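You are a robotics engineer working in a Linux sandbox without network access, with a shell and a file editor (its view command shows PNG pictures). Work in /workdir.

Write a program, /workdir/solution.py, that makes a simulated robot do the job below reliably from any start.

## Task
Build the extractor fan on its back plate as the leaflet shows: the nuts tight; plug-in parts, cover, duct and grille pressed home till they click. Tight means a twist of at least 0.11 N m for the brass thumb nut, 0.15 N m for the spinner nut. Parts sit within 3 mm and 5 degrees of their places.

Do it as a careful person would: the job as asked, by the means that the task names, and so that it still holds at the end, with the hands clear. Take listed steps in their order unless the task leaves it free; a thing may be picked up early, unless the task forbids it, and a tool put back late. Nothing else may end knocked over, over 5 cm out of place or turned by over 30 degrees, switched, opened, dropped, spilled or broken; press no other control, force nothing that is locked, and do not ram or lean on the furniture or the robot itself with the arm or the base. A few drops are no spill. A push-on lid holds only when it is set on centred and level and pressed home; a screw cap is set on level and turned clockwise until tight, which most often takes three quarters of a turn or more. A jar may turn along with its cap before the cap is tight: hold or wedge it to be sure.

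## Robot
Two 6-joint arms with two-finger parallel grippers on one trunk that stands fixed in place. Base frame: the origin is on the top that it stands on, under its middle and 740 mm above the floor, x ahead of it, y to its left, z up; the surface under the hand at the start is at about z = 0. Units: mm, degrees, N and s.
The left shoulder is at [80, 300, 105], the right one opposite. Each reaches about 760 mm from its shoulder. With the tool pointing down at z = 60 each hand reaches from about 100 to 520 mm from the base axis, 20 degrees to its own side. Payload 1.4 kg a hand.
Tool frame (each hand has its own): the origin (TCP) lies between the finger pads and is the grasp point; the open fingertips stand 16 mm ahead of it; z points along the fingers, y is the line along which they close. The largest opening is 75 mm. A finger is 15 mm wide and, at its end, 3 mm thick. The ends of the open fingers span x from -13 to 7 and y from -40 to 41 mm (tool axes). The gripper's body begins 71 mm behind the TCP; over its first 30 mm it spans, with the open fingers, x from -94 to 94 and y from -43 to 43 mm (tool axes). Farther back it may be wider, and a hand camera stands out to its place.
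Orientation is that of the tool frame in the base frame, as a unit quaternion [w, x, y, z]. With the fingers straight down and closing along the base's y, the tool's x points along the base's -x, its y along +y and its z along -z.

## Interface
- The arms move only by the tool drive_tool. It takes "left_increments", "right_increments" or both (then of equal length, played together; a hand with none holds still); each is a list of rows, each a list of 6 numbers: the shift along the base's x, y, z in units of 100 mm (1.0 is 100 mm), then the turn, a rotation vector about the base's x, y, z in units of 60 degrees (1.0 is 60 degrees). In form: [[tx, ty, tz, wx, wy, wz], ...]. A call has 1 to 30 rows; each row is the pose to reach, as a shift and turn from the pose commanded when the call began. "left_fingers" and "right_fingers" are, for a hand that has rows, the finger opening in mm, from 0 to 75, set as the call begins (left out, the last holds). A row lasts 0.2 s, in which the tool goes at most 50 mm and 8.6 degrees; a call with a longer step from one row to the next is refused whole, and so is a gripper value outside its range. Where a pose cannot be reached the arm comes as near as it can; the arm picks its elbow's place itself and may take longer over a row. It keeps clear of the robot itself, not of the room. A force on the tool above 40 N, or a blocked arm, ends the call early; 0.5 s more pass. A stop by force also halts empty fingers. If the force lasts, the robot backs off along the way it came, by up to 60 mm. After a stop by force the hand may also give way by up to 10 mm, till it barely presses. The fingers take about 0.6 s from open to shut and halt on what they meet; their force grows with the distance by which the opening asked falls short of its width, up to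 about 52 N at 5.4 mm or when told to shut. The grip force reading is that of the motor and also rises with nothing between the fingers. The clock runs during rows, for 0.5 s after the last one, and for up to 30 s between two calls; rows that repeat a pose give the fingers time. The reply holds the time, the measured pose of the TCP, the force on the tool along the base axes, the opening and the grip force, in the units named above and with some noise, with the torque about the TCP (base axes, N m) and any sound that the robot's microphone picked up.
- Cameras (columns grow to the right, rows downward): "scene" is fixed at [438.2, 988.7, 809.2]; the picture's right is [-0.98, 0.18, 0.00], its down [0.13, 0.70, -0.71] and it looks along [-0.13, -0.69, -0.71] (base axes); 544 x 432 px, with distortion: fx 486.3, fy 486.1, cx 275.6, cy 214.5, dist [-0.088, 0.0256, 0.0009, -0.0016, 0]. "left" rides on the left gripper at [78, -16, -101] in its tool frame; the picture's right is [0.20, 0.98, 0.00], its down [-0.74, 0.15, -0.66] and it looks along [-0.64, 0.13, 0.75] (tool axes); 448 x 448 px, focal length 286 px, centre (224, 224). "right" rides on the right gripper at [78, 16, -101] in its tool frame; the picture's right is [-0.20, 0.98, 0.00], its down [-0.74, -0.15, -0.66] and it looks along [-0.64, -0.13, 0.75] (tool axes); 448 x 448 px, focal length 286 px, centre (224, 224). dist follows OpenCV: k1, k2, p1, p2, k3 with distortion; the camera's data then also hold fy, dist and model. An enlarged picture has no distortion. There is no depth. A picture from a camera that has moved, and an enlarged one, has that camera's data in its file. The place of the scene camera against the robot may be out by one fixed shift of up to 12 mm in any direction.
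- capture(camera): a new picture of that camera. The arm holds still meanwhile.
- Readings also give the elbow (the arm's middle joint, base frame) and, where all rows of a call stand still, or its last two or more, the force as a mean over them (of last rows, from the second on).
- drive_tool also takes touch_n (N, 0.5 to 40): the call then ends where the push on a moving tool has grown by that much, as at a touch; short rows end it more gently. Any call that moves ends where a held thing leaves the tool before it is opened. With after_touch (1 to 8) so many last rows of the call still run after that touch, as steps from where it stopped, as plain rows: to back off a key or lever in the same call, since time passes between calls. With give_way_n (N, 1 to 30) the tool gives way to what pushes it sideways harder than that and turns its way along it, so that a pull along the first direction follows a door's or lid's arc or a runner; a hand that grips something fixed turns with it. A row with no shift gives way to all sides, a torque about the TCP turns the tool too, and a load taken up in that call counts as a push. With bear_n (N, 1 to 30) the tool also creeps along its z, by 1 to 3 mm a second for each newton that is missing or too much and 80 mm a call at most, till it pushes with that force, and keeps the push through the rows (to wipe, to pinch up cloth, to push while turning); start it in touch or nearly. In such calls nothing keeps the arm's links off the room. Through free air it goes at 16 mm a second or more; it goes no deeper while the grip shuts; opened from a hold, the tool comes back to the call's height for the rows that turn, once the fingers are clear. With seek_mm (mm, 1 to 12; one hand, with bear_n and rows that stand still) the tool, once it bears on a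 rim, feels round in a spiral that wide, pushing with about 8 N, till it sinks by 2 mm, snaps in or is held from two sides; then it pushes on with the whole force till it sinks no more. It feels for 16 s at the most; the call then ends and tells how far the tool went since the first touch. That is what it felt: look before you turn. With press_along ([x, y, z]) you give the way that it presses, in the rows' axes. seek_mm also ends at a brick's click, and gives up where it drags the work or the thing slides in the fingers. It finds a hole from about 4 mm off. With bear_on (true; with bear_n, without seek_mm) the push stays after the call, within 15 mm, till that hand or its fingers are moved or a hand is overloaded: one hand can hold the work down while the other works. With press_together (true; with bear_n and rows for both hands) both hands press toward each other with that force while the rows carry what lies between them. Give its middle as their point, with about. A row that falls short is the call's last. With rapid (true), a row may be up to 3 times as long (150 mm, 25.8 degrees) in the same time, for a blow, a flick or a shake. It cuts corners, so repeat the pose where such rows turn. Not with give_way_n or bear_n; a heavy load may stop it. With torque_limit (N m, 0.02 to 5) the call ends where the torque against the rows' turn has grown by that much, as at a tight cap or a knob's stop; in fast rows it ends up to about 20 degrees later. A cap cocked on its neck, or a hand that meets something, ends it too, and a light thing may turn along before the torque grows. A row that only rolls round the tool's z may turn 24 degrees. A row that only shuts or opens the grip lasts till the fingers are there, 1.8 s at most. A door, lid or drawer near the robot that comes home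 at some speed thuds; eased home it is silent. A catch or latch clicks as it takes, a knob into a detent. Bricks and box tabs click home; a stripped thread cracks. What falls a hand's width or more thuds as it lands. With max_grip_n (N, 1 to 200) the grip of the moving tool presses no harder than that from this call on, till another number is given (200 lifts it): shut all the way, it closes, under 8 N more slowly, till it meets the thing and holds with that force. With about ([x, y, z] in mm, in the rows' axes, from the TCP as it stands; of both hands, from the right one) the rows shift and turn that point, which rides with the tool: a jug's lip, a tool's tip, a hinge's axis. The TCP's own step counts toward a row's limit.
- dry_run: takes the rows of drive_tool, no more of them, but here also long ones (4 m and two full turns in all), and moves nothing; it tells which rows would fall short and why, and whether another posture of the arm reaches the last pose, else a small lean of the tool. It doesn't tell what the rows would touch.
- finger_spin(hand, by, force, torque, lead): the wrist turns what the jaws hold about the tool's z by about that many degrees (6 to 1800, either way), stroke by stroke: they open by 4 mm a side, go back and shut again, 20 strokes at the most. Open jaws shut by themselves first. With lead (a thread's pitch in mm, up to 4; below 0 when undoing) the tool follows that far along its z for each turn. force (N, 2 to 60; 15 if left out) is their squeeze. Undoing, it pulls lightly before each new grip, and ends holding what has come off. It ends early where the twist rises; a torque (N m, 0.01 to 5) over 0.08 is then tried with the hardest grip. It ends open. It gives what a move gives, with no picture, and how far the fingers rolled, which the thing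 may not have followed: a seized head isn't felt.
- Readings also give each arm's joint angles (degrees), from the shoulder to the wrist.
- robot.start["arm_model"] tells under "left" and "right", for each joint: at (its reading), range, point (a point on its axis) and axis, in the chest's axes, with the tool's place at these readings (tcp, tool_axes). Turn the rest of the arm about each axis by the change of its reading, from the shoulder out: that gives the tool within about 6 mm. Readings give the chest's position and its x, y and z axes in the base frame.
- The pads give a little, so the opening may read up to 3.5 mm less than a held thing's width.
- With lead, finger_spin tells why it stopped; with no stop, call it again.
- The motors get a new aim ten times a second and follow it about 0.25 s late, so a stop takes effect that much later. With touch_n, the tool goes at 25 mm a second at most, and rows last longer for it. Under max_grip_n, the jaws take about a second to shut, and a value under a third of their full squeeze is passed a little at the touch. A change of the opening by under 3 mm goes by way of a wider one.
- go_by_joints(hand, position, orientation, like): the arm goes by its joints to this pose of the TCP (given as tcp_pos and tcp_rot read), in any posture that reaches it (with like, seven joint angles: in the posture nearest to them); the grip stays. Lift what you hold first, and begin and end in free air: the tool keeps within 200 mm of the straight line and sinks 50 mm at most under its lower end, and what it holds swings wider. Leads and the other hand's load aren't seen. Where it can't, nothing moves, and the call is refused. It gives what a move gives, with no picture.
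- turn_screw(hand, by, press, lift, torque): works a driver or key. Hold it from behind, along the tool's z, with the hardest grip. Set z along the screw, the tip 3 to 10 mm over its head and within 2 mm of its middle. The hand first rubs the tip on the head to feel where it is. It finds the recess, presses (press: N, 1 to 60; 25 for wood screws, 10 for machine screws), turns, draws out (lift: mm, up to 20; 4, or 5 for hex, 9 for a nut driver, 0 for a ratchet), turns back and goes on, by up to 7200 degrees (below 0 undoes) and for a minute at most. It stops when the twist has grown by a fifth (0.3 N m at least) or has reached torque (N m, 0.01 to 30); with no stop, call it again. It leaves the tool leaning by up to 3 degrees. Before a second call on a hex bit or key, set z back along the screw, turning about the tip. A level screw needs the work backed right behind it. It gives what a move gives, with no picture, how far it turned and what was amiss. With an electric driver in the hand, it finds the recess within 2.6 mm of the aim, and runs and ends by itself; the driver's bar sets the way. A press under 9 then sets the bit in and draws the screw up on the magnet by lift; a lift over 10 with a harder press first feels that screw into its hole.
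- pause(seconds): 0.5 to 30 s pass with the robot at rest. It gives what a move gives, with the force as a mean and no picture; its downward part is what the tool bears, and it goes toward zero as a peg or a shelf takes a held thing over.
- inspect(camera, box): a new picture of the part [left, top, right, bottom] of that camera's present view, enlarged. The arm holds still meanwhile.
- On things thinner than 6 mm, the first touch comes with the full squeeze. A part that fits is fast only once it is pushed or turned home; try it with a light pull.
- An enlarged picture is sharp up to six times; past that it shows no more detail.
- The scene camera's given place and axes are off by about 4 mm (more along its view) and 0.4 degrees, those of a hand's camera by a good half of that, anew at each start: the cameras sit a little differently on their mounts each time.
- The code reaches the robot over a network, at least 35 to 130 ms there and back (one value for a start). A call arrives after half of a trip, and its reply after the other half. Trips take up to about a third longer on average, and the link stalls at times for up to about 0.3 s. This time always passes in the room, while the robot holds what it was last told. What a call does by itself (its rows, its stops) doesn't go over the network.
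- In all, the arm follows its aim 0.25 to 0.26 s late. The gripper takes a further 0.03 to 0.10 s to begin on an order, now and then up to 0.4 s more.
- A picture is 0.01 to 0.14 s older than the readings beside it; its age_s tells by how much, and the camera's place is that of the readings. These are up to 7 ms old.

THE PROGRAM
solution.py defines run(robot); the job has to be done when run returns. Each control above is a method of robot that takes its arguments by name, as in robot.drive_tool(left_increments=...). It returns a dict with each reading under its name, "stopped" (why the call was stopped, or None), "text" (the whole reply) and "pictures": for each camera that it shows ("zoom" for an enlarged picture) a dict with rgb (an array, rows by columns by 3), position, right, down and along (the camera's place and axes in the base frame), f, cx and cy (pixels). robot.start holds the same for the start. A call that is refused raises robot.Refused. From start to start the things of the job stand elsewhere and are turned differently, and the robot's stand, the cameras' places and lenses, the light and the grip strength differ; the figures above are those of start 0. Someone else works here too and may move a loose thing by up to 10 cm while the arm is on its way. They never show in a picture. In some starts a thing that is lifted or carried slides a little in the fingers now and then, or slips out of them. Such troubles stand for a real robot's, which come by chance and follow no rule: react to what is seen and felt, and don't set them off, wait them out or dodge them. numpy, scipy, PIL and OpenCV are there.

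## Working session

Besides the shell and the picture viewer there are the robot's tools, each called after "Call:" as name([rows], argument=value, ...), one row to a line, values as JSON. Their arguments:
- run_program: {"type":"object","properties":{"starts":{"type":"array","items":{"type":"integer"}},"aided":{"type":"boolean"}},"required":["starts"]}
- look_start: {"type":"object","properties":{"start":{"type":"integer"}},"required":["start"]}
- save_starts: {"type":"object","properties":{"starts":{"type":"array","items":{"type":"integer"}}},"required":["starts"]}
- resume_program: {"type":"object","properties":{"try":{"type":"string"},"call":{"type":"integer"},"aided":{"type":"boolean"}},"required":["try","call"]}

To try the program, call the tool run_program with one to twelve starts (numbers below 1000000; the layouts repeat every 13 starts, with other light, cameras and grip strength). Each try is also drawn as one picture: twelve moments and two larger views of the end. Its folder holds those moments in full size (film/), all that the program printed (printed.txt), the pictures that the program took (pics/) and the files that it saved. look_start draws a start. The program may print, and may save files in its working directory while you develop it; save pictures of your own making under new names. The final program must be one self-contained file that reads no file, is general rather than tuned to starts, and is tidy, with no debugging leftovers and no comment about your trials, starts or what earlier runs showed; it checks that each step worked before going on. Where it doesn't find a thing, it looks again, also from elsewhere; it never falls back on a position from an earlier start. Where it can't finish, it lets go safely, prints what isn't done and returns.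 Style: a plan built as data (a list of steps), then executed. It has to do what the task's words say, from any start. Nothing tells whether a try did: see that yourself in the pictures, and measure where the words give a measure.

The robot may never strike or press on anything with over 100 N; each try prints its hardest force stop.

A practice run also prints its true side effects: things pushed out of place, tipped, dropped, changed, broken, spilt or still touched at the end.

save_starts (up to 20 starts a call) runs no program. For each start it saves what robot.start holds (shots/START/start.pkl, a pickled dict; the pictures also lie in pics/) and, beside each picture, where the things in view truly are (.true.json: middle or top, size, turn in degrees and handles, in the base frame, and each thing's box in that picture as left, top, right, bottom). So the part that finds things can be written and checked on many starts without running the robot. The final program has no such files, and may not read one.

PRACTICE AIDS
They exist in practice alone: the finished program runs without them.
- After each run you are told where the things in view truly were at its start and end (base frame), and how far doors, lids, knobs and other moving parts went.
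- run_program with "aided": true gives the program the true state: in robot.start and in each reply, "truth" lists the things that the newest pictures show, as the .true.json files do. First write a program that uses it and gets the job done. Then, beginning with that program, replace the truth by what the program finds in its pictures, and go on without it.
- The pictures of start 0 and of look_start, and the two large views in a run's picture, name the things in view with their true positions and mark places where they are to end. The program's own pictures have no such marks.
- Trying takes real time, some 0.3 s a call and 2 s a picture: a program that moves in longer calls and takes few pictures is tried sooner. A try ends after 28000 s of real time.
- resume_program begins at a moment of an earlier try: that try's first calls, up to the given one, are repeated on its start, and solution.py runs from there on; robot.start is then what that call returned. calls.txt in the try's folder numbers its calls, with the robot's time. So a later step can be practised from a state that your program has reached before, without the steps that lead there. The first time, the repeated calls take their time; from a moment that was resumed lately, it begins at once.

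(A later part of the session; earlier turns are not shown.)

Call:
run_program(starts=[26,27,28,29,30,31,32,33,34,35,36,37], aided=true)

```text
start 26: the program ran to its end; ended at 1062 s after 417 calls; force stops 0; side effects: xf nut0 on the floor; picture: runs/040_start26/film.png
truly, at the start (base frame, mm): motor grommet middle [252.0, 352.0, 5.0], turned 73.0 degrees; motor grommet middle [400.0, 339.0, 5.0], turned 39.0 degrees; fan motor middle [245.0, 52.0, 39.0], turned 40.0 degrees; impeller middle [316.0, -96.0, 15.0], turned -38.0 degrees; brass thumb nut middle [526.0, 67.0, 11.0], turned 112.0 degrees; brass thumb nut middle [150.0, 112.0, 11.0], turned 102.0 degrees; brass thumb nut middle [346.0, 296.0, 11.0], turned 115.0 degrees; spinner nut middle [192.0, -131.0, 10.0], turned 129.0 degrees; motor capacitor middle [82.0, 89.0, 16.0], turned 66.0 degrees; timer module middle [209.0, 194.0, 15.0], turned -62.0 degrees; damp sensor middle [187.0, -57.0, 13.0], turned 21.0 degrees; wiring cover middle [306.0, -297.0, 21.0], turned -86.0 degrees; fan duct middle [641.0, 231.0, 46.0], turned -76.0 degrees; fan grille middle [456.0, 463.0, 12.0], turned -57.0 degrees; fan leaflet middle [657.0, -66.0, 133.0], turned -135.0 degrees
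truly, at the end (base frame, mm): fan motor middle [414.0, 167.0, 59.0], turned 105.0 degrees; impeller middle [316.0, -96.0, 15.0], turned -38.0 degrees; brass thumb nut middle [101.0, 559.0, -729.0], turned 97.0 degrees; brass thumb nut middle [455.0, 139.0, 42.0], turned 72.0 degrees; spinner nut middle [192.0, -131.0, 10.0], turned 129.0 degrees; motor capacitor middle [82.0, 89.0, 16.0], turned 66.0 degrees; timer module middle [209.0, 194.0, 15.0], turned -62.0 degrees; damp sensor middle [187.0, -57.0, 13.0], turned 21.0 degrees; wiring cover middle [306.0, -297.0, 21.0], turned -86.0 degrees; fan duct middle [641.0, 231.0, 46.0], turned -76.0 degrees; fan grille middle [456.0, 463.0, 12.0], turned -57.0 degrees
thumb nut: the thumb nut is not where it was
Stopped: no thumb nut is to be seen. Not done: thumb nut, damp sensor, timer, capacitor, cover, impeller, spinner nut, duct, grille.

start 27: the program ran to its end; ended at 955 s after 412 calls; force stops 0; side effects: xf nut0 is still touched; picture: runs/040_start27/film.png
truly, at the start (base frame, mm): motor grommet middle [504.0, 351.0, 5.0], turned -62.0 degrees; motor grommet middle [194.0, 237.0, 5.0], turned -144.0 degrees; fan motor middle [295.0, 32.0, 39.0], turned 56.0 degrees; impeller middle [449.0, 61.0, 15.0], turned -153.0 degrees; brass thumb nut middle [140.0, 279.0, 11.0], turned 92.0 degrees; brass thumb nut middle [373.0, 493.0, 11.0], turned 84.0 degrees; brass thumb nut middle [388.0, 434.0, 11.0], turned -151.0 degrees; spinner nut middle [160.0, 39.0, 10.0], turned -143.0 degrees; motor capacitor middle [485.0, -124.0, 16.0], turned 84.0 degrees; timer module middle [346.0, 135.0, 15.0], turned -75.0 degrees; damp sensor middle [158.0, -53.0, 13.0], turned 153.0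 degrees; wiring cover middle [651.0, -29.0, 21.0], turned 16.0 degrees; fan duct middle [460.0, 530.0, 46.0], turned -90.0 degrees; fan grille middle [178.0, 555.0, 12.0], turned 131.0 degrees; fan leaflet middle [718.0, 271.0, 133.0], turned -92.0 degrees
truly, at the end (base frame, mm): fan motor middle [375.0, 311.0, 59.0], turned 150.0 degrees; impeller middle [449.0, 61.0, 15.0], turned -153.0 degrees; brass thumb nut middle [258.0, 332.0, 147.0], turned 83.0 degrees; brass thumb nut middle [373.0, 493.0, 11.0], turned 84.0 degrees; brass thumb nut middle [424.0, 320.0, 42.0], turned 137.0 degrees; spinner nut middle [160.0, 39.0, 10.0], turned -143.0 degrees; motor capacitor middle [485.0, -124.0, 16.0], turned 84.0 degrees; timer module middle [346.0, 135.0, 15.0], turned -75.0 degrees; damp sensor middle [158.0, -53.0, 13.0], turned 153.0 degrees; wiring cover middle [651.0, -29.0, 21.0], turned 16.0 degrees; fan duct middle [322.0, 561.0, 46.0], turned -141.0 degrees; fan grille middle [178.0, 555.0, 12.0], turned 131.0 degrees
thumb nut: the fingers have no good hold on the thumb nut
thumb nut: the thumb nut is not where it was
thumb nut: the fingers have no good hold on the thumb nut
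thumb nut: the thumb nut is not where it was
thumb nut: there is no free spot for the thumb nut
thumb nut: there is no free spot for the thumb nut
thumb nut: there is no free spot for the thumb nut
thumb nut: there is no free spot for the thumb nut
Stopped: the thumb nut cannot be fitted. Not done: thumb nut, thumb nut, damp sensor, timer, capacitor, cover, impeller, spinner nut, duct, grille.
there is no free spot for the thumb nut
there is no free spot for the thumb nut

start 28: the program ran to its end; ended at 705 s after 275 calls; force stops 0; side effects: xf grommet1 on the floor; picture: runs/040_start28/film.png
truly, at the start (base frame, mm): motor grommet middle [535.0, 90.0, 5.0], turned 42.0 degrees; motor grommet middle [684.0, 339.0, 5.0], turned -63.0 degrees; motor grommet middle [256.0, 236.0, 5.0], turned 84.0 degrees; fan motor middle [132.0, 204.0, 39.0], turned -45.0 degrees; impeller middle [301.0, -105.0, 15.0], turned -54.0 degrees; brass thumb nut middle [268.0, 6.0, 11.0], turned 104.0 degrees; brass thumb nut middle [462.0, 256.0, 11.0], turned -103.0 degrees; brass thumb nut middle [235.0, -15.0, 11.0], turned 99.0 degrees; spinner nut middle [252.0, 176.0, 10.0], turned 94.0 degrees; motor capacitor middle [76.0, 16.0, 16.0], turned -148.0 degrees; timer module middle [131.0, -64.0, 15.0], turned -139.0 degrees; damp sensor middle [159.0, -118.0, 13.0], turned -116.0 degrees; wiring cover middle [273.0, -254.0, 21.0], turned 24.0 degrees; fan duct middle [602.0, 219.0, 46.0], turned -132.0 degrees; fan grille middle [327.0, 446.0, 12.0], turned -84.0 degrees; fan leaflet middle [597.0, -116.0, 133.0], turned -131.0 degrees
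truly, at the end (base frame, mm): motor grommet middle [400.0, 177.0, 23.0], turned -38.0 degrees; motor grommet middle [420.0, 104.0, 23.0], turned 56.0 degrees; fan motor middle [132.0, 204.0, 39.0], turned -45.0 degrees; impeller middle [301.0, -105.0, 15.0], turned -54.0 degrees; brass thumb nut middle [268.0, 6.0, 11.0], turned 104.0 degrees; brass thumb nut middle [462.0, 256.0, 11.0], turned -103.0 degrees; brass thumb nut middle [235.0, -15.0, 11.0], turned 99.0 degrees; spinner nut middle [252.0, 176.0, 10.0], turned 94.0 degrees; motor capacitor middle [76.0, 16.0, 16.0], turned -148.0 degrees; timer module middle [131.0, -64.0, 15.0], turned -139.0 degrees; damp sensor middle [159.0, -118.0, 13.0], turned -116.0 degrees; wiring cover middle [273.0, -254.0, 21.0], turned 24.0 degrees; fan duct middle [602.0, 219.0, 46.0], turned -132.0 degrees; fan grille middle [327.0, 446.0, 12.0], turned -84.0 degrees; fan leaflet middle [597.0, -116.0, 133.0], turned -131.0 degrees
grommet: the grommet is not where it was
Stopped: no grommet is to be seen. Not done: grommet, motor, thumb nut, thumb nut, thumb nut, damp sensor, timer, capacitor, cover, impeller, spinner nut, duct, grille.

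start 29: the program ran to its end; ended at 1140 s after 452 calls; force stops 0; side effects: xf nut2 on the floor; picture: runs/040_start29/film.png
truly, at the start (base frame, mm): motor grommet middle [234.0, 251.0, 5.0], turned 10.0 degrees; motor grommet middle [102.0, 124.0, 5.0], turned -98.0 degrees; motor grommet middle [332.0, 276.0, 5.0], turned 122.0 degrees; fan motor middle [206.0, 86.0, 39.0], turned -119.0 degrees; impeller middle [204.0, -340.0, 15.0], turned 154.0 degrees; brass thumb nut middle [314.0, 237.0, 11.0], turned -44.0 degrees; brass thumb nut middle [487.0, 191.0, 11.0], turned 138.0 degrees; brass thumb nut middle [590.0, -5.0, 11.0], turned 2.0 degrees; spinner nut middle [499.0, -54.0, 10.0], turned -75.0 degrees; motor capacitor middle [13.0, -109.0, 16.0], turned 167.0 degrees; timer module middle [103.0, -10.0, 15.0], turned 12.0 degrees; damp sensor middle [123.0, -81.0, 13.0], turned 7.0 degrees; wiring cover middle [312.0, -72.0, 21.0], turned 69.0 degrees; fan duct middle [639.0, 209.0, 46.0], turned -50.0 degrees; fan grille middle [510.0, 377.0, 12.0], turned 91.0 degrees; fan leaflet middle [587.0, -204.0, 133.0], turned -131.0 degrees
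truly, at the end (base frame, mm): motor grommet middle [436.0, 141.0, 23.0], turned -93.0 degrees; fan motor middle [427.0, 110.0, 59.0], turned -15.0 degrees; impeller middle [204.0, -340.0, 15.0], turned 154.0 degrees; brass thumb nut middle [455.0, 68.0, 42.0], turned -97.0 degrees; brass thumb nut middle [436.0, 141.0, 42.0], turned 69.0 degrees; brass thumb nut middle [105.0, 561.0, -729.0], turned 108.0 degrees; spinner nut middle [499.0, -54.0, 10.0], turned -75.0 degrees; motor capacitor middle [13.0, -109.0, 16.0], turned 167.0 degrees; timer module middle [103.0, -10.0, 15.0], turned 12.0 degrees; damp sensor middle [123.0, -81.0, 13.0], turned 7.0 degrees; wiring cover middle [312.0, -72.0, 21.0], turned 69.0 degrees; fan duct middle [639.0, 209.0, 46.0], turned -50.0 degrees; fan grille middle [510.0, 377.0, 12.0], turned 91.0 degrees; fan leaflet middle [587.0, -204.0, 133.0], turned -131.0 degrees
thumb nut: the thumb nut is not where it was
Stopped: no thumb nut is to be seen. Not done: thumb nut, damp sensor, timer, capacitor, cover, impeller, spinner nut, duct, grille.

start 30: the program ran to its end; ended at 2336 s after 1199 calls; force stops 0; side effects: none; picture: runs/040_start30/film.png
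truly, at the start (base frame, mm): motor grommet middle [271.0, 340.0, 5.0], turned 106.0 degrees; motor grommet middle [439.0, 341.0, 5.0], turned 10.0 degrees; motor grommet middle [379.0, 416.0, 5.0], turned 18.0 degrees; fan motor middle [120.0, -8.0, 39.0], turned 154.0 degrees; impeller middle [459.0, -1.0, 15.0], turned 180.0 degrees; brass thumb nut middle [278.0, -38.0, 11.0], turned 77.0 degrees; brass thumb nut middle [280.0, -176.0, 11.0], turned 101.0 degrees; brass thumb nut middle [101.0, 134.0, 11.0], turned -10.0 degrees; spinner nut middle [345.0, -160.0, 10.0], turned 105.0 degrees; motor capacitor middle [280.0, 68.0, 16.0], turned 81.0 degrees; timer module middle [517.0, 86.0, 15.0], turned -21.0 degrees; damp sensor middle [633.0, -142.0, 13.0], turned -95.0 degrees; wiring cover middle [452.0, -134.0, 21.0], turned -93.0 degrees; fan duct middle [488.0, 490.0, 46.0], turned -9.0 degrees; fan grille middle [219.0, 571.0, 12.0], turned 62.0 degrees; fan leaflet middle [711.0, 186.0, 133.0], turned -89.0 degrees
truly, at the end (base frame, mm): impeller middle [380.0, 220.0, 71.0], turned 69.0 degrees; spinner nut middle [381.0, 220.0, 96.0], turned -172.0 degrees; wiring cover middle [380.0, 124.0, 39.0], turned 90.0 degrees; fan duct middle [380.0, 220.0, 64.0], turned -13.0 degrees; fan grille middle [102.0, 561.0, 12.0], turned 91.0 degrees
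damp sensor: the cover is not where it was
damp sensor: the damp sensor needs another grip
duct: the duct cannot be made out in the fingers
grille: the back plate cannot be made out
grille: the grille does not stay latched
grille: the grille does not stay latched
grille: the grille does not stay latched
grille: the back plate cannot be made out
SKIPPED grille

start 31: the program ran to its end; ended at 2328 s after 1281 calls; force stops 0; side effects: none; picture: runs/040_start31/film.png
truly, at the start (base frame, mm): motor grommet middle [189.0, 42.0, 5.0], turned 41.0 degrees; motor grommet middle [207.0, 285.0, 5.0], turned 48.0 degrees; motor grommet middle [240.0, 136.0, 5.0], turned -29.0 degrees; fan motor middle [310.0, -127.0, 39.0], turned 47.0 degrees; impeller middle [468.0, -141.0, 15.0], turned -76.0 degrees; brass thumb nut middle [122.0, -52.0, 11.0], turned 3.0 degrees; brass thumb nut middle [536.0, 159.0, 11.0], turned -56.0 degrees; brass thumb nut middle [177.0, -49.0, 11.0], turned -22.0 degrees; spinner nut middle [104.0, 73.0, 10.0], turned 154.0 degrees; motor capacitor middle [274.0, -216.0, 16.0], turned -171.0 degrees; timer module middle [253.0, -6.0, 15.0], turned 46.0 degrees; damp sensor middle [479.0, -294.0, 13.0], turned -10.0 degrees; wiring cover middle [653.0, -79.0, 21.0], turned 99.0 degrees; fan duct middle [467.0, 339.0, 46.0], turned 44.0 degrees; fan grille middle [258.0, 439.0, 12.0], turned 7.0 degrees; fan leaflet middle [714.0, 187.0, 133.0], turned -88.0 degrees
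truly, at the end (base frame, mm): fan motor middle [374.0, 130.0, 59.0], turned 30.0 degrees; impeller middle [380.0, 121.0, 71.0], turned -92.0 degrees; brass thumb nut middle [358.0, 82.0, 42.0], turned 30.0 degrees; brass thumb nut middle [358.0, 158.0, 42.0], turned -27.0 degrees; spinner nut middle [380.0, 121.0, 96.0], turned -165.0 degrees; wiring cover middle [380.0, 24.0, 39.0], turned -90.0 degrees; fan duct middle [380.0, 120.0, 64.0], turned 13.0 degrees; fan grille middle [380.0, 120.0, 116.0], turned -58.0 degrees
capacitor: the capacitor needs another grip
cover: the cover does not go in
cover: the cover does not go in

start 32: the program ran to its end; ended at 2036 s after 1067 calls; force stops 0; side effects: none; picture: runs/040_start32/film.png
truly, at the start (base frame, mm): motor grommet middle [278.0, 73.0, 5.0], turned -43.0 degrees; motor grommet middle [458.0, 551.0, 5.0], turned 62.0 degrees; motor grommet middle [321.0, 37.0, 5.0], turned -57.0 degrees; fan motor middle [374.0, -87.0, 39.0], turned 68.0 degrees; impeller middle [510.0, 14.0, 15.0], turned 166.0 degrees; brass thumb nut middle [244.0, 250.0, 11.0], turned 15.0 degrees; brass thumb nut middle [222.0, 107.0, 11.0], turned -133.0 degrees; brass thumb nut middle [540.0, 296.0, 11.0], turned 124.0 degrees; spinner nut middle [229.0, 188.0, 10.0], turned 5.0 degrees; motor capacitor middle [267.0, -203.0, 16.0], turned 115.0 degrees; timer module middle [504.0, 171.0, 15.0], turned -81.0 degrees; damp sensor middle [233.0, -16.0, 13.0], turned 116.0 degrees; wiring cover middle [534.0, -175.0, 21.0], turned 17.0 degrees; fan duct middle [501.0, 422.0, 46.0], turned -130.0 degrees; fan grille middle [303.0, 425.0, 12.0], turned 76.0 degrees
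truly, at the end (base frame, mm): fan motor middle [374.0, 230.0, 59.0], turned 30.0 degrees; impeller middle [379.0, 221.0, 71.0], turned -44.0 degrees; brass thumb nut middle [358.0, 258.0, 42.0], turned -137.0 degrees; brass thumb nut middle [358.0, 182.0, 42.0], turned 77.0 degrees; spinner nut middle [380.0, 221.0, 96.0], turned -24.0 degrees; wiring cover middle [380.0, 124.0, 39.0], turned 90.0 degrees; fan duct middle [380.0, 220.0, 64.0], turned -127.0 degrees; fan grille middle [380.0, 220.0, 116.0], turned 36.0 degrees
damp sensor: the damp sensor does not stay latched
capacitor: the capacitor does not go in

start 33: the program ran to its end; ended at 2122 s after 959 calls; force stops 0; side effects: xf duct on the floor; picture: runs/040_start33/film.png
truly, at the start (base frame, mm): motor grommet middle [391.0, 259.0, 5.0], turned 9.0 degrees; motor grommet middle [259.0, 128.0, 5.0], turned 92.0 degrees; motor grommet middle [251.0, 230.0, 5.0], turned -171.0 degrees; fan motor middle [499.0, -43.0, 39.0], turned 46.0 degrees; impeller middle [346.0, -138.0, 15.0], turned 52.0 degrees; brass thumb nut middle [111.0, -29.0, 11.0], turned -100.0 degrees; brass thumb nut middle [305.0, 258.0, 11.0], turned 157.0 degrees; brass thumb nut middle [189.0, 132.0, 11.0], turned 165.0 degrees; spinner nut middle [217.0, 2.0, 10.0], turned 110.0 degrees; motor capacitor middle [149.0, -117.0, 16.0], turned -101.0 degrees; timer module middle [16.0, -136.0, 15.0], turned 108.0 degrees; damp sensor middle [312.0, -309.0, 13.0], turned 175.0 degrees; wiring cover middle [240.0, -68.0, 21.0], turned 133.0 degrees; fan duct middle [665.0, 217.0, 46.0], turned 163.0 degrees; fan grille middle [545.0, 432.0, 12.0], turned 158.0 degrees; fan leaflet middle [628.0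, -166.0, 133.0], turned -139.0 degrees
truly, at the end (base frame, mm): fan motor middle [414.0, 97.0, 59.0], turned 104.0 degrees; impeller middle [424.0, 99.0, 71.0], turned 111.0 degrees; brass thumb nut middle [436.0, 141.0, 42.0], turned 120.0 degrees; brass thumb nut middle [382.0, 88.0, 42.0], turned 179.0 degrees; spinner nut middle [425.0, 99.0, 96.0], turned 127.0 degrees; wiring cover middle [356.0, 31.0, 39.0], turned -135.0 degrees; fan grille middle [545.0, 432.0, 12.0], turned 158.0 degrees; fan leaflet middle [628.0, -166.0, 133.0], turned -139.0 degrees
duct: the duct needs another grip
duct: the fingers have no good hold on the duct
duct: the duct is not where it was
Stopped: no duct is to be seen. Not done: duct, grille.

start 34: the program ran to its end; ended at 1838 s after 848 calls; force stops 0; side effects: none; picture: runs/040_start34/film.png
truly, at the start (base frame, mm): motor grommet middle [153.0, 194.0, 5.0], turned 126.0 degrees; motor grommet middle [213.0, 164.0, 5.0], turned 26.0 degrees; motor grommet middle [318.0, 400.0, 5.0], turned 150.0 degrees; fan motor middle [386.0, -148.0, 39.0], turned 1.0 degrees; impeller middle [366.0, -18.0, 15.0], turned -2.0 degrees; brass thumb nut middle [299.0, -148.0, 11.0], turned -28.0 degrees; brass thumb nut middle [548.0, 194.0, 11.0], turned 50.0 degrees; brass thumb nut middle [479.0, -62.0, 11.0], turned -153.0 degrees; spinner nut middle [249.0, 247.0, 10.0], turned 176.0 degrees; motor capacitor middle [243.0, -172.0, 16.0], turned -47.0 degrees; timer module middle [648.0, -128.0, 15.0], turned -117.0 degrees; damp sensor middle [527.0, 121.0, 13.0], turned 84.0 degrees; wiring cover middle [451.0, -288.0, 21.0], turned -69.0 degrees; fan duct middle [461.0, 449.0,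 46.0], turned 15.0 degrees; fan grille middle [178.0, 479.0, 12.0], turned -81.0 degrees; fan leaflet middle [711.0, 171.0, 133.0], turned -92.0 degrees
truly, at the end (base frame, mm): fan motor middle [374.0, 230.0, 59.0], turned 30.0 degrees; impeller middle [379.0, 221.0, 71.0], turned -152.0 degrees; brass thumb nut middle [424.0, 220.0, 42.0], turned 1.0 degrees; brass thumb nut middle [358.0, 258.0, 42.0], turned -16.0 degrees; brass thumb nut middle [358.0, 182.0, 42.0], turned -65.0 degrees; spinner nut middle [379.0, 220.0, 96.0], turned 153.0 degrees; timer module middle [648.0, -128.0, 15.0], turned -117.0 degrees; wiring cover middle [380.0, 124.0, 39.0], turned 90.0 degrees; fan duct middle [380.0, 220.0, 64.0], turned -21.0 degrees; fan grille middle [380.0, 220.0, 116.0], turned -74.0 degrees
timer: no hand can grip the timer
timer: no hand can grip the timer
timer: no hand can grip the timer
timer: no hand can grip the timer
timer: no hand can grip the timer
SKIPPED timer
duct: the back plate cannot be made out

start 35: the program ran to its end; ended at 1673 s after 733 calls; force stops 0; side effects: xf cover on the floor; picture: runs/040_start35/film.png
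truly, at the start (base frame, mm): motor grommet middle [422.0, 301.0, 5.0], turned 180.0 degrees; motor grommet middle [533.0, 183.0, 5.0], turned 163.0 degrees; motor grommet middle [173.0, -4.0, 5.0], turned -51.0 degrees; fan motor middle [347.0, 349.0, 39.0], turned 109.0 degrees; impeller middle [363.0, -139.0, 15.0], turned 71.0 degrees; brass thumb nut middle [307.0, 178.0, 11.0], turned -27.0 degrees; brass thumb nut middle [397.0, 250.0, 11.0], turned 116.0 degrees; brass thumb nut middle [217.0, -10.0, 11.0], turned -74.0 degrees; spinner nut middle [292.0, 231.0, 10.0], turned 161.0 degrees; motor capacitor middle [110.0, 120.0, 16.0], turned 104.0 degrees; timer module middle [290.0, -18.0, 15.0], turned -90.0 degrees; damp sensor middle [220.0, 163.0, 13.0], turned 15.0 degrees; wiring cover middle [140.0, -120.0, 21.0], turned -67.0 degrees; fan duct middle [712.0, 193.0, 46.0], turned -47.0 degrees; fan grille middle [492.0, 429.0, 12.0], turned -28.0 degrees; fan leaflet middle [620.0, -186.0, 133.0], turned -137.0 degrees
truly, at the end (base frame, mm): motor grommet middle [382.0, 88.0, 23.0], turned -149.0 degrees; motor grommet middle [436.0, 141.0, 23.0], turned -41.0 degrees; fan motor middle [428.0, 110.0, 59.0], turned -16.0 degrees; impeller middle [363.0, -139.0, 15.0], turned 71.0 degrees; brass thumb nut middle [455.0, 68.0, 42.0], turned -50.0 degrees; brass thumb nut middle [382.0, 88.0, 42.0], turned 103.0 degrees; brass thumb nut middle [436.0, 141.0, 42.0], turned -67.0 degrees; spinner nut middle [292.0, 231.0, 10.0], turned 161.0 degrees; motor capacitor middle [385.0, 3.0, 34.0], turned 19.0 degrees; timer module middle [356.0, 31.0, 33.0], turned -135.0 degrees; damp sensor middle [328.0, 59.0, 31.0], turned 45.0 degrees; wiring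 cover middle [164.0, 701.0, -718.0], turned -153.0 degrees; fan duct middle [712.0, 193.0, 46.0], turned -47.0 degrees; fan grille middle [492.0, 429.0, 12.0], turned -28.0 degrees; fan leaflet middle [620.0, -186.0, 133.0], turned -137.0 degrees
cover: the cover does not go in
cover: the cover is not where it was
cover: the cover is not where it was
Stopped: no cover is to be seen. Not done: cover, impeller, spinner nut, duct, grille.

start 36: the program ran to its end; ended at 381 s after 148 calls; force stops 0; side effects: xf grommet1 is still touched; picture: runs/040_start36/film.png
truly, at the start (base frame, mm): motor grommet middle [195.0, 209.0, 5.0], turned 104.0 degrees; motor grommet middle [644.0, 101.0, 5.0], turned 135.0 degrees; motor grommet middle [389.0, 253.0, 5.0], turned 117.0 degrees; fan motor middle [197.0, 17.0, 39.0], turned 14.0 degrees; impeller middle [462.0, -73.0, 15.0], turned -52.0 degrees; brass thumb nut middle [616.0, 53.0, 11.0], turned 9.0 degrees; brass thumb nut middle [512.0, 4.0, 11.0], turned -32.0 degrees; brass thumb nut middle [344.0, 275.0, 11.0], turned 140.0 degrees; spinner nut middle [327.0, 0.0, 10.0], turned -94.0 degrees; motor capacitor middle [306.0, 150.0, 16.0], turned -42.0 degrees; timer module middle [371.0, -121.0, 15.0], turned -123.0 degrees; damp sensor middle [297.0, -114.0, 13.0], turned 77.0 degrees; wiring cover middle [238.0, -232.0, 21.0], turned 73.0 degrees; fan duct middle [684.0, 253.0, 46.0], turned 136.0 degrees; fan grille middle [544.0, 370.0, 12.0], turned 108.0 degrees; fan leaflet middle [685.0, -112.0, 133.0], turned -138.0 degrees
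truly, at the end (base frame, mm): motor grommet middle [470.0, 177.0, 23.0], turned 9.0 degrees; motor grommet middle [256.0, 339.0, 155.0], turned -158.0 degrees; motor grommet middle [490.0, 103.0, 23.0], turned 81.0 degrees; fan motor middle [197.0, 17.0, 39.0], turned 14.0 degrees; impeller middle [462.0, -73.0, 15.0], turned -52.0 degrees; brass thumb nut middle [616.0, 53.0, 11.0], turned 9.0 degrees; brass thumb nut middle [512.0, 4.0, 11.0], turned -32.0 degrees; brass thumb nut middle [344.0, 275.0, 11.0], turned 140.0 degrees; spinner nut middle [327.0, 0.0, 10.0], turned -94.0 degrees; motor capacitor middle [306.0, 150.0, 16.0], turned -42.0 degrees; timer module middle [371.0, -121.0, 15.0], turned -123.0 degrees; damp sensor middle [297.0, -114.0, 13.0], turned 77.0 degrees; wiring cover middle [238.0, -232.0, 21.0], turned 73.0 degrees; fan duct middle [684.0, 253.0, 46.0], turned 136.0 degrees; fan grille middle [544.0, 370.0, 12.0], turned 108.0 degrees
grommet: the grommet needs another grip
grommet: there is no free spot for the grommet
grommet: there is no free spot for the grommet
grommet: there is no free spot for the grommet
grommet: there is no free spot for the grommet
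grommet: there is no free spot for the grommet
grommet: there is no free spot for the grommet
grommet: there is no free spot for the grommet
Stopped: the grommet cannot be fitted. Not done: grommet, motor, thumb nut, thumb nut, thumb nut, damp sensor, timer, capacitor, cover, impeller, spinner nut, duct, grille.
there is no free spot for the grommet
there is no free spot for the grommet

start 37: the program ran to its end; ended at 1871 s after 882 calls; force stops 0; side effects: none; picture: runs/040_start37/film.png
truly, at the start (base frame, mm): motor grommet middle [137.0, 248.0, 5.0], turned -113.0 degrees; motor grommet middle [266.0, 40.0, 5.0], turned 42.0 degrees; motor grommet middle [260.0, 199.0, 5.0], turned -137.0 degrees; fan motor middle [542.0, 137.0, 39.0], turned 3.0 degrees; impeller middle [368.0, -105.0, 15.0], turned -117.0 degrees; brass thumb nut middle [206.0, 66.0, 11.0], turned 152.0 degrees; brass thumb nut middle [149.0, 211.0, 11.0], turned 172.0 degrees; brass thumb nut middle [206.0, 209.0, 11.0], turned -104.0 degrees; spinner nut middle [308.0, -288.0, 10.0], turned -77.0 degrees; motor capacitor middle [246.0, -92.0, 16.0], turned -148.0 degrees; timer module middle [199.0, -46.0, 15.0], turned 30.0 degrees; damp sensor middle [120.0, 9.0, 13.0], turned -72.0 degrees; wiring cover middle [521.0, -200.0, 21.0], turned -64.0 degrees; fan duct middle [430.0, 442.0, 46.0], turned 101.0 degrees; fan grille middle [189.0, 542.0, 12.0], turned 53.0 degrees; fan leaflet middle [716.0, 203.0, 133.0], turned -90.0 degrees
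truly, at the end (base frame, mm): fan motor middle [374.0, 230.0, 59.0], turned 29.0 degrees; impeller middle [380.0, 220.0, 71.0], turned 149.0 degrees; brass thumb nut middle [424.0, 220.0, 42.0], turned 138.0 degrees; brass thumb nut middle [358.0, 258.0, 42.0], turned 176.0 degrees; spinner nut middle [380.0, 220.0, 96.0], turned 49.0 degrees; wiring cover middle [380.0, 124.0, 39.0], turned 90.0 degrees; fan duct middle [380.0, 220.0, 64.0], turned 66.0 degrees; fan grille middle [380.0, 220.0, 116.0], turned -10.0 degrees
damp sensor: the damp sensor needs another grip
impeller: the fingers have no good hold on the impeller
```

```bash
cd /workdir; for n in 26 27 28 29 33 35 36; do echo == $n; grep -E "put_down|put at|TROUBLE|END|CRASH|  pick right" runs/040_start$n/log.txt | cut -c1-150 | uniq -f1 | head -24; done
```

```text
== 26
  839   put_down left thumb nut
  860    put at [100. 558.]
  863 TROUBLE Trouble('the thumb nut is not where it was') ['install', 'fetch', 'pick', 'reach_for']
 1047 TROUBLE Stuck('no thumb nut is to be seen') ['install', 'fetch', 'find']
 1062 END cpu 153 301 calls 118 pics 229 MB
== 27
  431   put_down left duct
  449    put at [320. 561.]
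  466   put_down left grommet
  489    put at [220. 119.]
  829 TROUBLE Trouble('the fingers have no good hold on the thumb nut') ['install', 'fetch', 'bring_near', 'pick']
  837 TROUBLE Trouble('the thumb nut is not where it was') ['install', 'fetch', 'bring_near', 'pick', 'reach_for']
  874 TROUBLE Trouble('the fingers have no good hold on the thumb nut') ['install', 'fetch', 'bring_near', 'pick']
  885 TROUBLE Trouble('the thumb nut is not where it was') ['install', 'fetch', 'bring_near', 'pick', 'reach_for']
  926   put_down left thumb nut
  926 TROUBLE Trouble('there is no free spot for the thumb nut') ['install', 'fetch', 'bring_near', 'put_down', 'choose_spot']
  926   put_down left thumb nut
  955 END cpu 184 306 calls 108 pics 230 MB
== 28
  426   put_down left grommet
  455    put at [ 96. 538.]
  458 TROUBLE Trouble('the grommet is not where it was') ['install', 'fetch', 'pick', 'reach_for']
  686 TROUBLE Stuck('no grommet is to be seen') ['install', 'fetch', 'find']
  705 END cpu 192 189 calls 88 pics 225 MB
== 29
  904   put_down left thumb nut
  927    put at [103. 559.]
  930 TROUBLE Trouble('the thumb nut is not where it was') ['install', 'fetch', 'pick', 'reach_for']
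 1133 TROUBLE Stuck('no thumb nut is to be seen') ['install', 'fetch', 'find']
 1140 END cpu 156 337 calls 117 pics 229 MB
== 33
 1177   pick right damp sensor [ 314. -308.] tilt 0 skew 0
 1190   put_down right damp sensor
 1210    put at [121.  60.]
 1766 TROUBLE Trouble('the duct needs another grip') ['install', 'fetch', 'bring_near', 'pick', 'reach_for']
 1811 TROUBLE Trouble('the fingers have no good hold on the duct') ['install', 'fetch', 'bring_near', 'pick']
 1843   put_down left duct
 1869    put at [102. 560.]
 1872 TROUBLE Trouble('the duct is not where it was') ['install', 'fetch', 'pick', 'reach_for']
 2110 TROUBLE Stuck('no duct is to be seen') ['install', 'fetch', 'find']
 2122 END cpu 249 732 calls 229 pics 252 MB
== 35
 1386 TROUBLE Trouble('the cover does not go in') ['install', 'insert']
 1391   put_down left cover
 1411    put at [ 99. 556.]
 1414 TROUBLE Trouble('the cover is not where it was') ['install', 'fetch', 'pick', 'reach_for']
 1662 TROUBLE Stuck('no cover is to be seen') ['install', 'fetch', 'find']
 1673 END cpu 190 539 calls 196 pics 230 MB
== 36
  316 TROUBLE Trouble('the grommet needs another grip') ['install', 'fetch', 'bring_near', 'pick', 'reach_for']
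  346   put_down left grommet
  346 TROUBLE Trouble('there is no free spot for the grommet') ['install', 'fetch', 'bring_near', 'put_down', 'choose_spot']
  346   put_down left grommet
  381 END cpu 117 107 calls 43 pics 229 MB
```

```bash
cd /workdir; grep -v "    look" runs/040_start27/log.txt | sed -n '/STEP 5/,$p' | cut -c1-170 | head -60; echo; grep -v "    look" runs/040_start36/log.txt | sed -n '/STEP 2/,$p' | cut -c1-170 | head -20
```

```text
  798 STEP 5 thumb nut
  806   pick left thumb nut [140. 277.] tilt 8 skew 0
  809       reply left w 32.9 [148.8 284.1  63.2] F [2.0, 1.9, 1.8] | None | ["left hand out of reach, approached as far as the arm can: row 7 (row 7: the arm would meet 
  809    loose thumb nut m 0.75 115 moved [-1.6 -0.4  2.3  0.1 -0.1  0. ] d038
  811       reply left w 32.9 [150.5 283.8  62.6] F [0.0, 0.4, -0.1] | None | ["left hand out of reach, approached as far as the arm can: row 1 (row 1: the arm would meet
  812       reply left w 32.9 [151.3 284.   63.2] F [3.3, 0.1, 0.5] | None | ["left hand out of reach, approached as far as the arm can: row 1 (row 1: the arm would meet 
  814       reply left w 32.9 [152.7 283.3  63.2] F [2.8, 1.0, 2.0] | None | ["left hand out of reach, approached as far as the arm can: row 1 (row 1: the arm would meet 
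  816       reply left w 32.9 [154.1 282.6  62.4] F [2.4, 0.2, 1.1] | None | ["left hand out of reach, approached as far as the arm can: row 1 (row 1: the arm would meet 
  817       reply left w 32.9 [154.3 281.9  59.8] F [1.7, 0.7, 2.0] | None | ["left hand out of reach, approached as far as the arm can: row 1 (row 1: the arm would meet 
  818     trim 4 pulses, off [16.   4.  27.9  0.1 -4.3 -0.3]
  829 TROUBLE Trouble('the fingers have no good hold on the thumb nut') ['install', 'fetch', 'bring_near', 'pick']
  829 PRINT thumb nut: the fingers have no good hold on the thumb nut
  829 STEP 5 thumb nut
  833   pick left thumb nut [373. 493.] tilt 0 skew 0
  837    loose thumb nut m 0.00 0 moved [0. 0. 0. 0. 0. 0.] d039
  837 TROUBLE Trouble('the thumb nut is not where it was') ['install', 'fetch', 'bring_near', 'pick', 'reach_for']
  837 PRINT thumb nut: the thumb nut is not where it was
  837 STEP 5 thumb nut
  850   pick left thumb nut [141. 278.] tilt 24 skew 0
  856    loose thumb nut m 0.91 53 moved [-1.7  0.   2.4  0.   0.   0.1] d040
  857       reply left w 33.3 [149.5 290.4  54.2] F [3.0, 2.6, 0.2] | None | ["left hand out of reach, approached as far as the arm can: row 2 (row 2: the arm would meet 
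  859       reply left w 33.3 [149.5 290.5  54.1] F [1.9, 1.3, 0.3] | None | ["left hand out of reach, approached as far as the arm can: row 1 (row 1: the arm would meet 
  860       reply left w 33.3 [149.4 290.4  54. ] F [1.9, 2.3, 1.1] | None | ["left hand out of reach, approached as far as the arm can: row 1 (row 1: the arm would meet 
  862       reply left w 33.3 [149.3 290.4  54. ] F [1.5, 0.4, 1.5] | None | ["left hand out of reach, approached as far as the arm can: row 1 (row 1: the arm would meet 
  864       reply left w 33.3 [149.3 290.2  54. ] F [-0.3, 1.2, 0.7] | None | ["left hand out of reach, approached as far as the arm can: row 1 (row 1: the arm would meet
  864     trim 4 pulses, off [ 7.7  8.7 21.7  0.4 -0.2 -0.4]
  874 TROUBLE Trouble('the fingers have no good hold on the thumb nut') ['install', 'fetch', 'bring_near', 'pick']
  874 PRINT thumb nut: the fingers have no good hold on the thumb nut
  874 STEP 5 thumb nut
  880   pick left thumb nut [374. 493.] tilt 0 skew 0
  885    loose thumb nut m 0.00 0 moved [0. 0. 0. 0. 0. 0.] d041
  885 TROUBLE Trouble('the thumb nut is not where it was') ['install', 'fetch', 'bring_near', 'pick', 'reach_for']
  885 PRINT thumb nut: the thumb nut is not where it was
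  885 STEP 5 thumb nut
  908   pick left thumb nut [141. 278.] tilt 38 skew 0
  914    loose thumb nut m 0.70 69 moved [-1.3  0.   0.8  0.   0.  -0.9] d042
  919     trim 3 pulses, off [ 3.6  0.7  1.9  0.5 -2.6 -1.1]
  926    held w 14.9 m 0.78 off [ 0.2  0.7 -0.2  0.7  0.1 -0.9] d043
  926   put_down left thumb nut
  926 TROUBLE Trouble('there is no free spot for the thumb nut') ['install', 'fetch', 'bring_near', 'put_down', 'choose_spot']
  926 PRINT thumb nut: there is no free spot for the thumb nut
  926   put_down left thumb nut
  926 PRINT thumb nut: there is no free spot for the thumb nut
  926   put_down left thumb nut
  926 PRINT thumb nut: there is no free spot for the thumb nut
  926   put_down left thumb nut
  926 PRINT thumb nut: there is no free spot for the thumb nut
  926 PRINT Stopped: the thumb nut cannot be fitted. Not done: thumb nut, thumb nut, damp sensor, timer, capacitor, cover, impeller, spinner nut, duct, grille.
  926   put_down left thumb nut
  926 PRINT there is no free spot for the thumb nut
  926   put_down left thumb nut
  926 PRINT there is no free spot for the thumb nut
  955 END cpu 184 306 calls 108 pics 230 MB

  304 STEP 2 grommet
  311   pick left grommet [644. 102.] tilt -38 skew 0
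  316    loose grommet m 1.00 86 moved [ 0.1 -3.6  0.  -0.1 -0.1  0. ] d014
  316 TROUBLE Trouble('the grommet needs another grip') ['install', 'fetch', 'bring_near', 'pick', 'reach_for']
  316 PRINT grommet: the grommet needs another grip
  316 STEP 2 grommet
  322   pick left grommet [644.  98.] tilt -44 skew 0
  328    loose grommet m 1.00 86 moved [ 0.2  1.3  0.  -0.1 -0.1  1.9] d015
  340     trim 9 pulses, off [-1.3 -1.5 -2.6 -0.1 -0.6  0.1]
  346    held w 14.9 m 0.98 off [-1.6  0.  -3.2  0.3  0.6 -0.3] d016
  346   put_down left grommet
  346 TROUBLE Trouble('there is no free spot for the grommet') ['install', 'fetch', 'bring_near', 'put_down', 'choose_spot']
  346 PRINT grommet: there is no free spot for the grommet
  346   put_down left grommet
  346 PRINT grommet: there is no free spot for the grommet
  346   put_down left grommet
  346 PRINT grommet: there is no free spot for the grommet
  346   put_down left grommet
  346 PRINT grommet: there is no free spot for the grommet
  346   put_down left grommet
```

```bash
cd /workdir; python - <<'E'
import glob,re,json
for n in (26,27,28,29,30,31,32,33,34,35,36,37):
    L=[l for l in open(f'runs/040_start{n}/log.txt') if 'out of reach' in l]
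    if L: print(n,len(L),set(re.sub(r'row \d+','row',l.split('|')[-1])[:170] for l in L))
E
grep -n "would meet" runs/040_start27/calls.txt | head -3; grep -h "would meet" -r runs/040_start27/printed.txt | head -2; sed -n 1,3p runs/040_start27/calls.txt | cut -c1-300; python dev/d.py 040_start27 38 39 40 42
```

```text
26 1 {" ['left hand out of reach, approached as far as the arm can: row (row: the arm would meet the other arm; short by 25.0 mm and 5.0 degrees)']\n"}
27 11 {' ["left hand out of reach, approached as far as the arm can: row (row: the arm would meet the robot\'s body; short by 6.0 mm and 2.0 degrees)"]\n', ' ["left hand out of reach, approached as far as the arm can: row (row: the arm would meet the robot\'s body; short by 10.0 mm and 4.0 degrees)"]\n', ' ["left hand out of reach, approached as far as the arm can: row (row: the arm would meet the robot\'s body; short by 13.0 mm and 6.0 degrees)"]\n', ' ["left hand out of reach, approached as far as the arm can: row (row: the arm would meet the robot\'s body; short by 6.0 mm and 1.0 degrees)"]\n', ' ["left hand out of reach, approached as far as the arm can: row (row: the arm would meet the robot\'s body; short by 14.0 mm and 7.0 degrees)"]\n', ' ["left hand out of reach, approached as far as the arm can: row (row: the arm would meet the robot\'s body; short by 8.0 mm and 1.0 degrees)"]\n', ' ["left hand out of reach, approached as far as the arm can: row (row: the arm would meet the robot\'s body; short by 10.0 mm and 5.0 degrees)"]\n', ' ["left hand out of reach, approached as far as the arm can: row (row: the arm would meet the robot\'s body; short by 11.0 mm and 5.0 degrees)"]\n', ' ["left hand out of reach, approached as far as the arm can: row (row: the arm would meet the robot\'s body; short by 11.0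 mm and 3.0 degrees)"]\n'}
28 6 {' ["left hand out of reach, approached as far as the arm can: row (row: the arm would meet the robot\'s body; short by 25.0 mm and 3.0 degrees)"]\n', ' ["left hand out of reach, approached as far as the arm can: row (row: the arm would meet the robot\'s body; short by 22.0 mm and 3.0 degrees)"]\n', ' ["left hand out of reach, approached as far as the arm can: row (row: the arm would meet the robot\'s body; short by 7.0 mm and 2.0 degrees)"]\n', ' ["left hand out of reach, approached as far as the arm can: row (row: the arm would meet the robot\'s body; short by 31.0 mm and 4.0 degrees)"]\n', ' ["left hand out of reach, approached as far as the arm can: row (row: the arm would meet the robot\'s body; short by 9.0 mm and 0.0 degrees)"]\n', ' ["left hand out of reach, approached as far as the arm can: row (row: the arm would meet the robot\'s body; short by 27.0 mm and 3.0 degrees)"]\n'}
30 6 {' ["right hand out of reach, approached as far as the arm can: row (row: the arm would meet the robot\'s body; short by 7.0 mm and 0.0 degrees)"]\n', ' ["right hand out of reach, approached as far as the arm can: row (row: the arm would meet the robot\'s body; short by 30.0 mm and 6.0 degrees)"]\n', ' ["right hand out of reach, approached as far as the arm can: row (row: the arm would meet the robot\'s body; short by 31.0 mm and 6.0 degrees)"]\n', ' ["right hand out of reach, approached as far as the arm can: row (row: the arm would meet the robot\'s body; short by 3.0 mm and 1.0 degrees)"]\n', ' ["right hand out of reach, approached as far as the arm can: row (row: the arm would meet the robot\'s body; short by 24.0 mm and 4.0 degrees)"]\n', ' ["right hand out of reach, approached as far as the arm can: row (row: the arm would meet the robot\'s body;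 short by 28.0 mm and 5.0 degrees)"]\n'}
33 16 {" ['left hand out of reach, approached as far as the arm can: row (row: the arm would meet the other arm; short by 3.0 mm and 1.0 degrees)']\n", " ['left hand out of reach, approached as far as the arm can: row (row: the arm would meet the other arm; short by 10.0 mm and 3.0 degrees)']\n", " ['left hand out of reach, approached as far as the arm can: row (row: the arm would meet the other arm; short by 5.0 mm and 1.0 degrees)']\n", " ['left hand out of reach, approached as far as the arm can: row (row: the arm would meet the other arm; short by 6.0 mm and 1.0 degrees)']\n"}
37 3 {' ["left hand out of reach, approached as far as the arm can: row (row: the arm would meet the robot\'s body; short by 8.0 mm and 2.0 degrees)"]\n', ' ["left hand out of reach, approached as far as the arm can: row (row: the arm would meet the robot\'s body; short by 9.0 mm and 2.0 degrees)"]\n', ' ["left hand out of reach, approached as far as the arm can: row (row: the arm would meet the robot\'s body; short by 7.0 mm and 2.0 degrees)"]\n'}
1 0.8 s go_by_joints
2 3.6 s drive_tool
3 4.3 s go_by_joints
```

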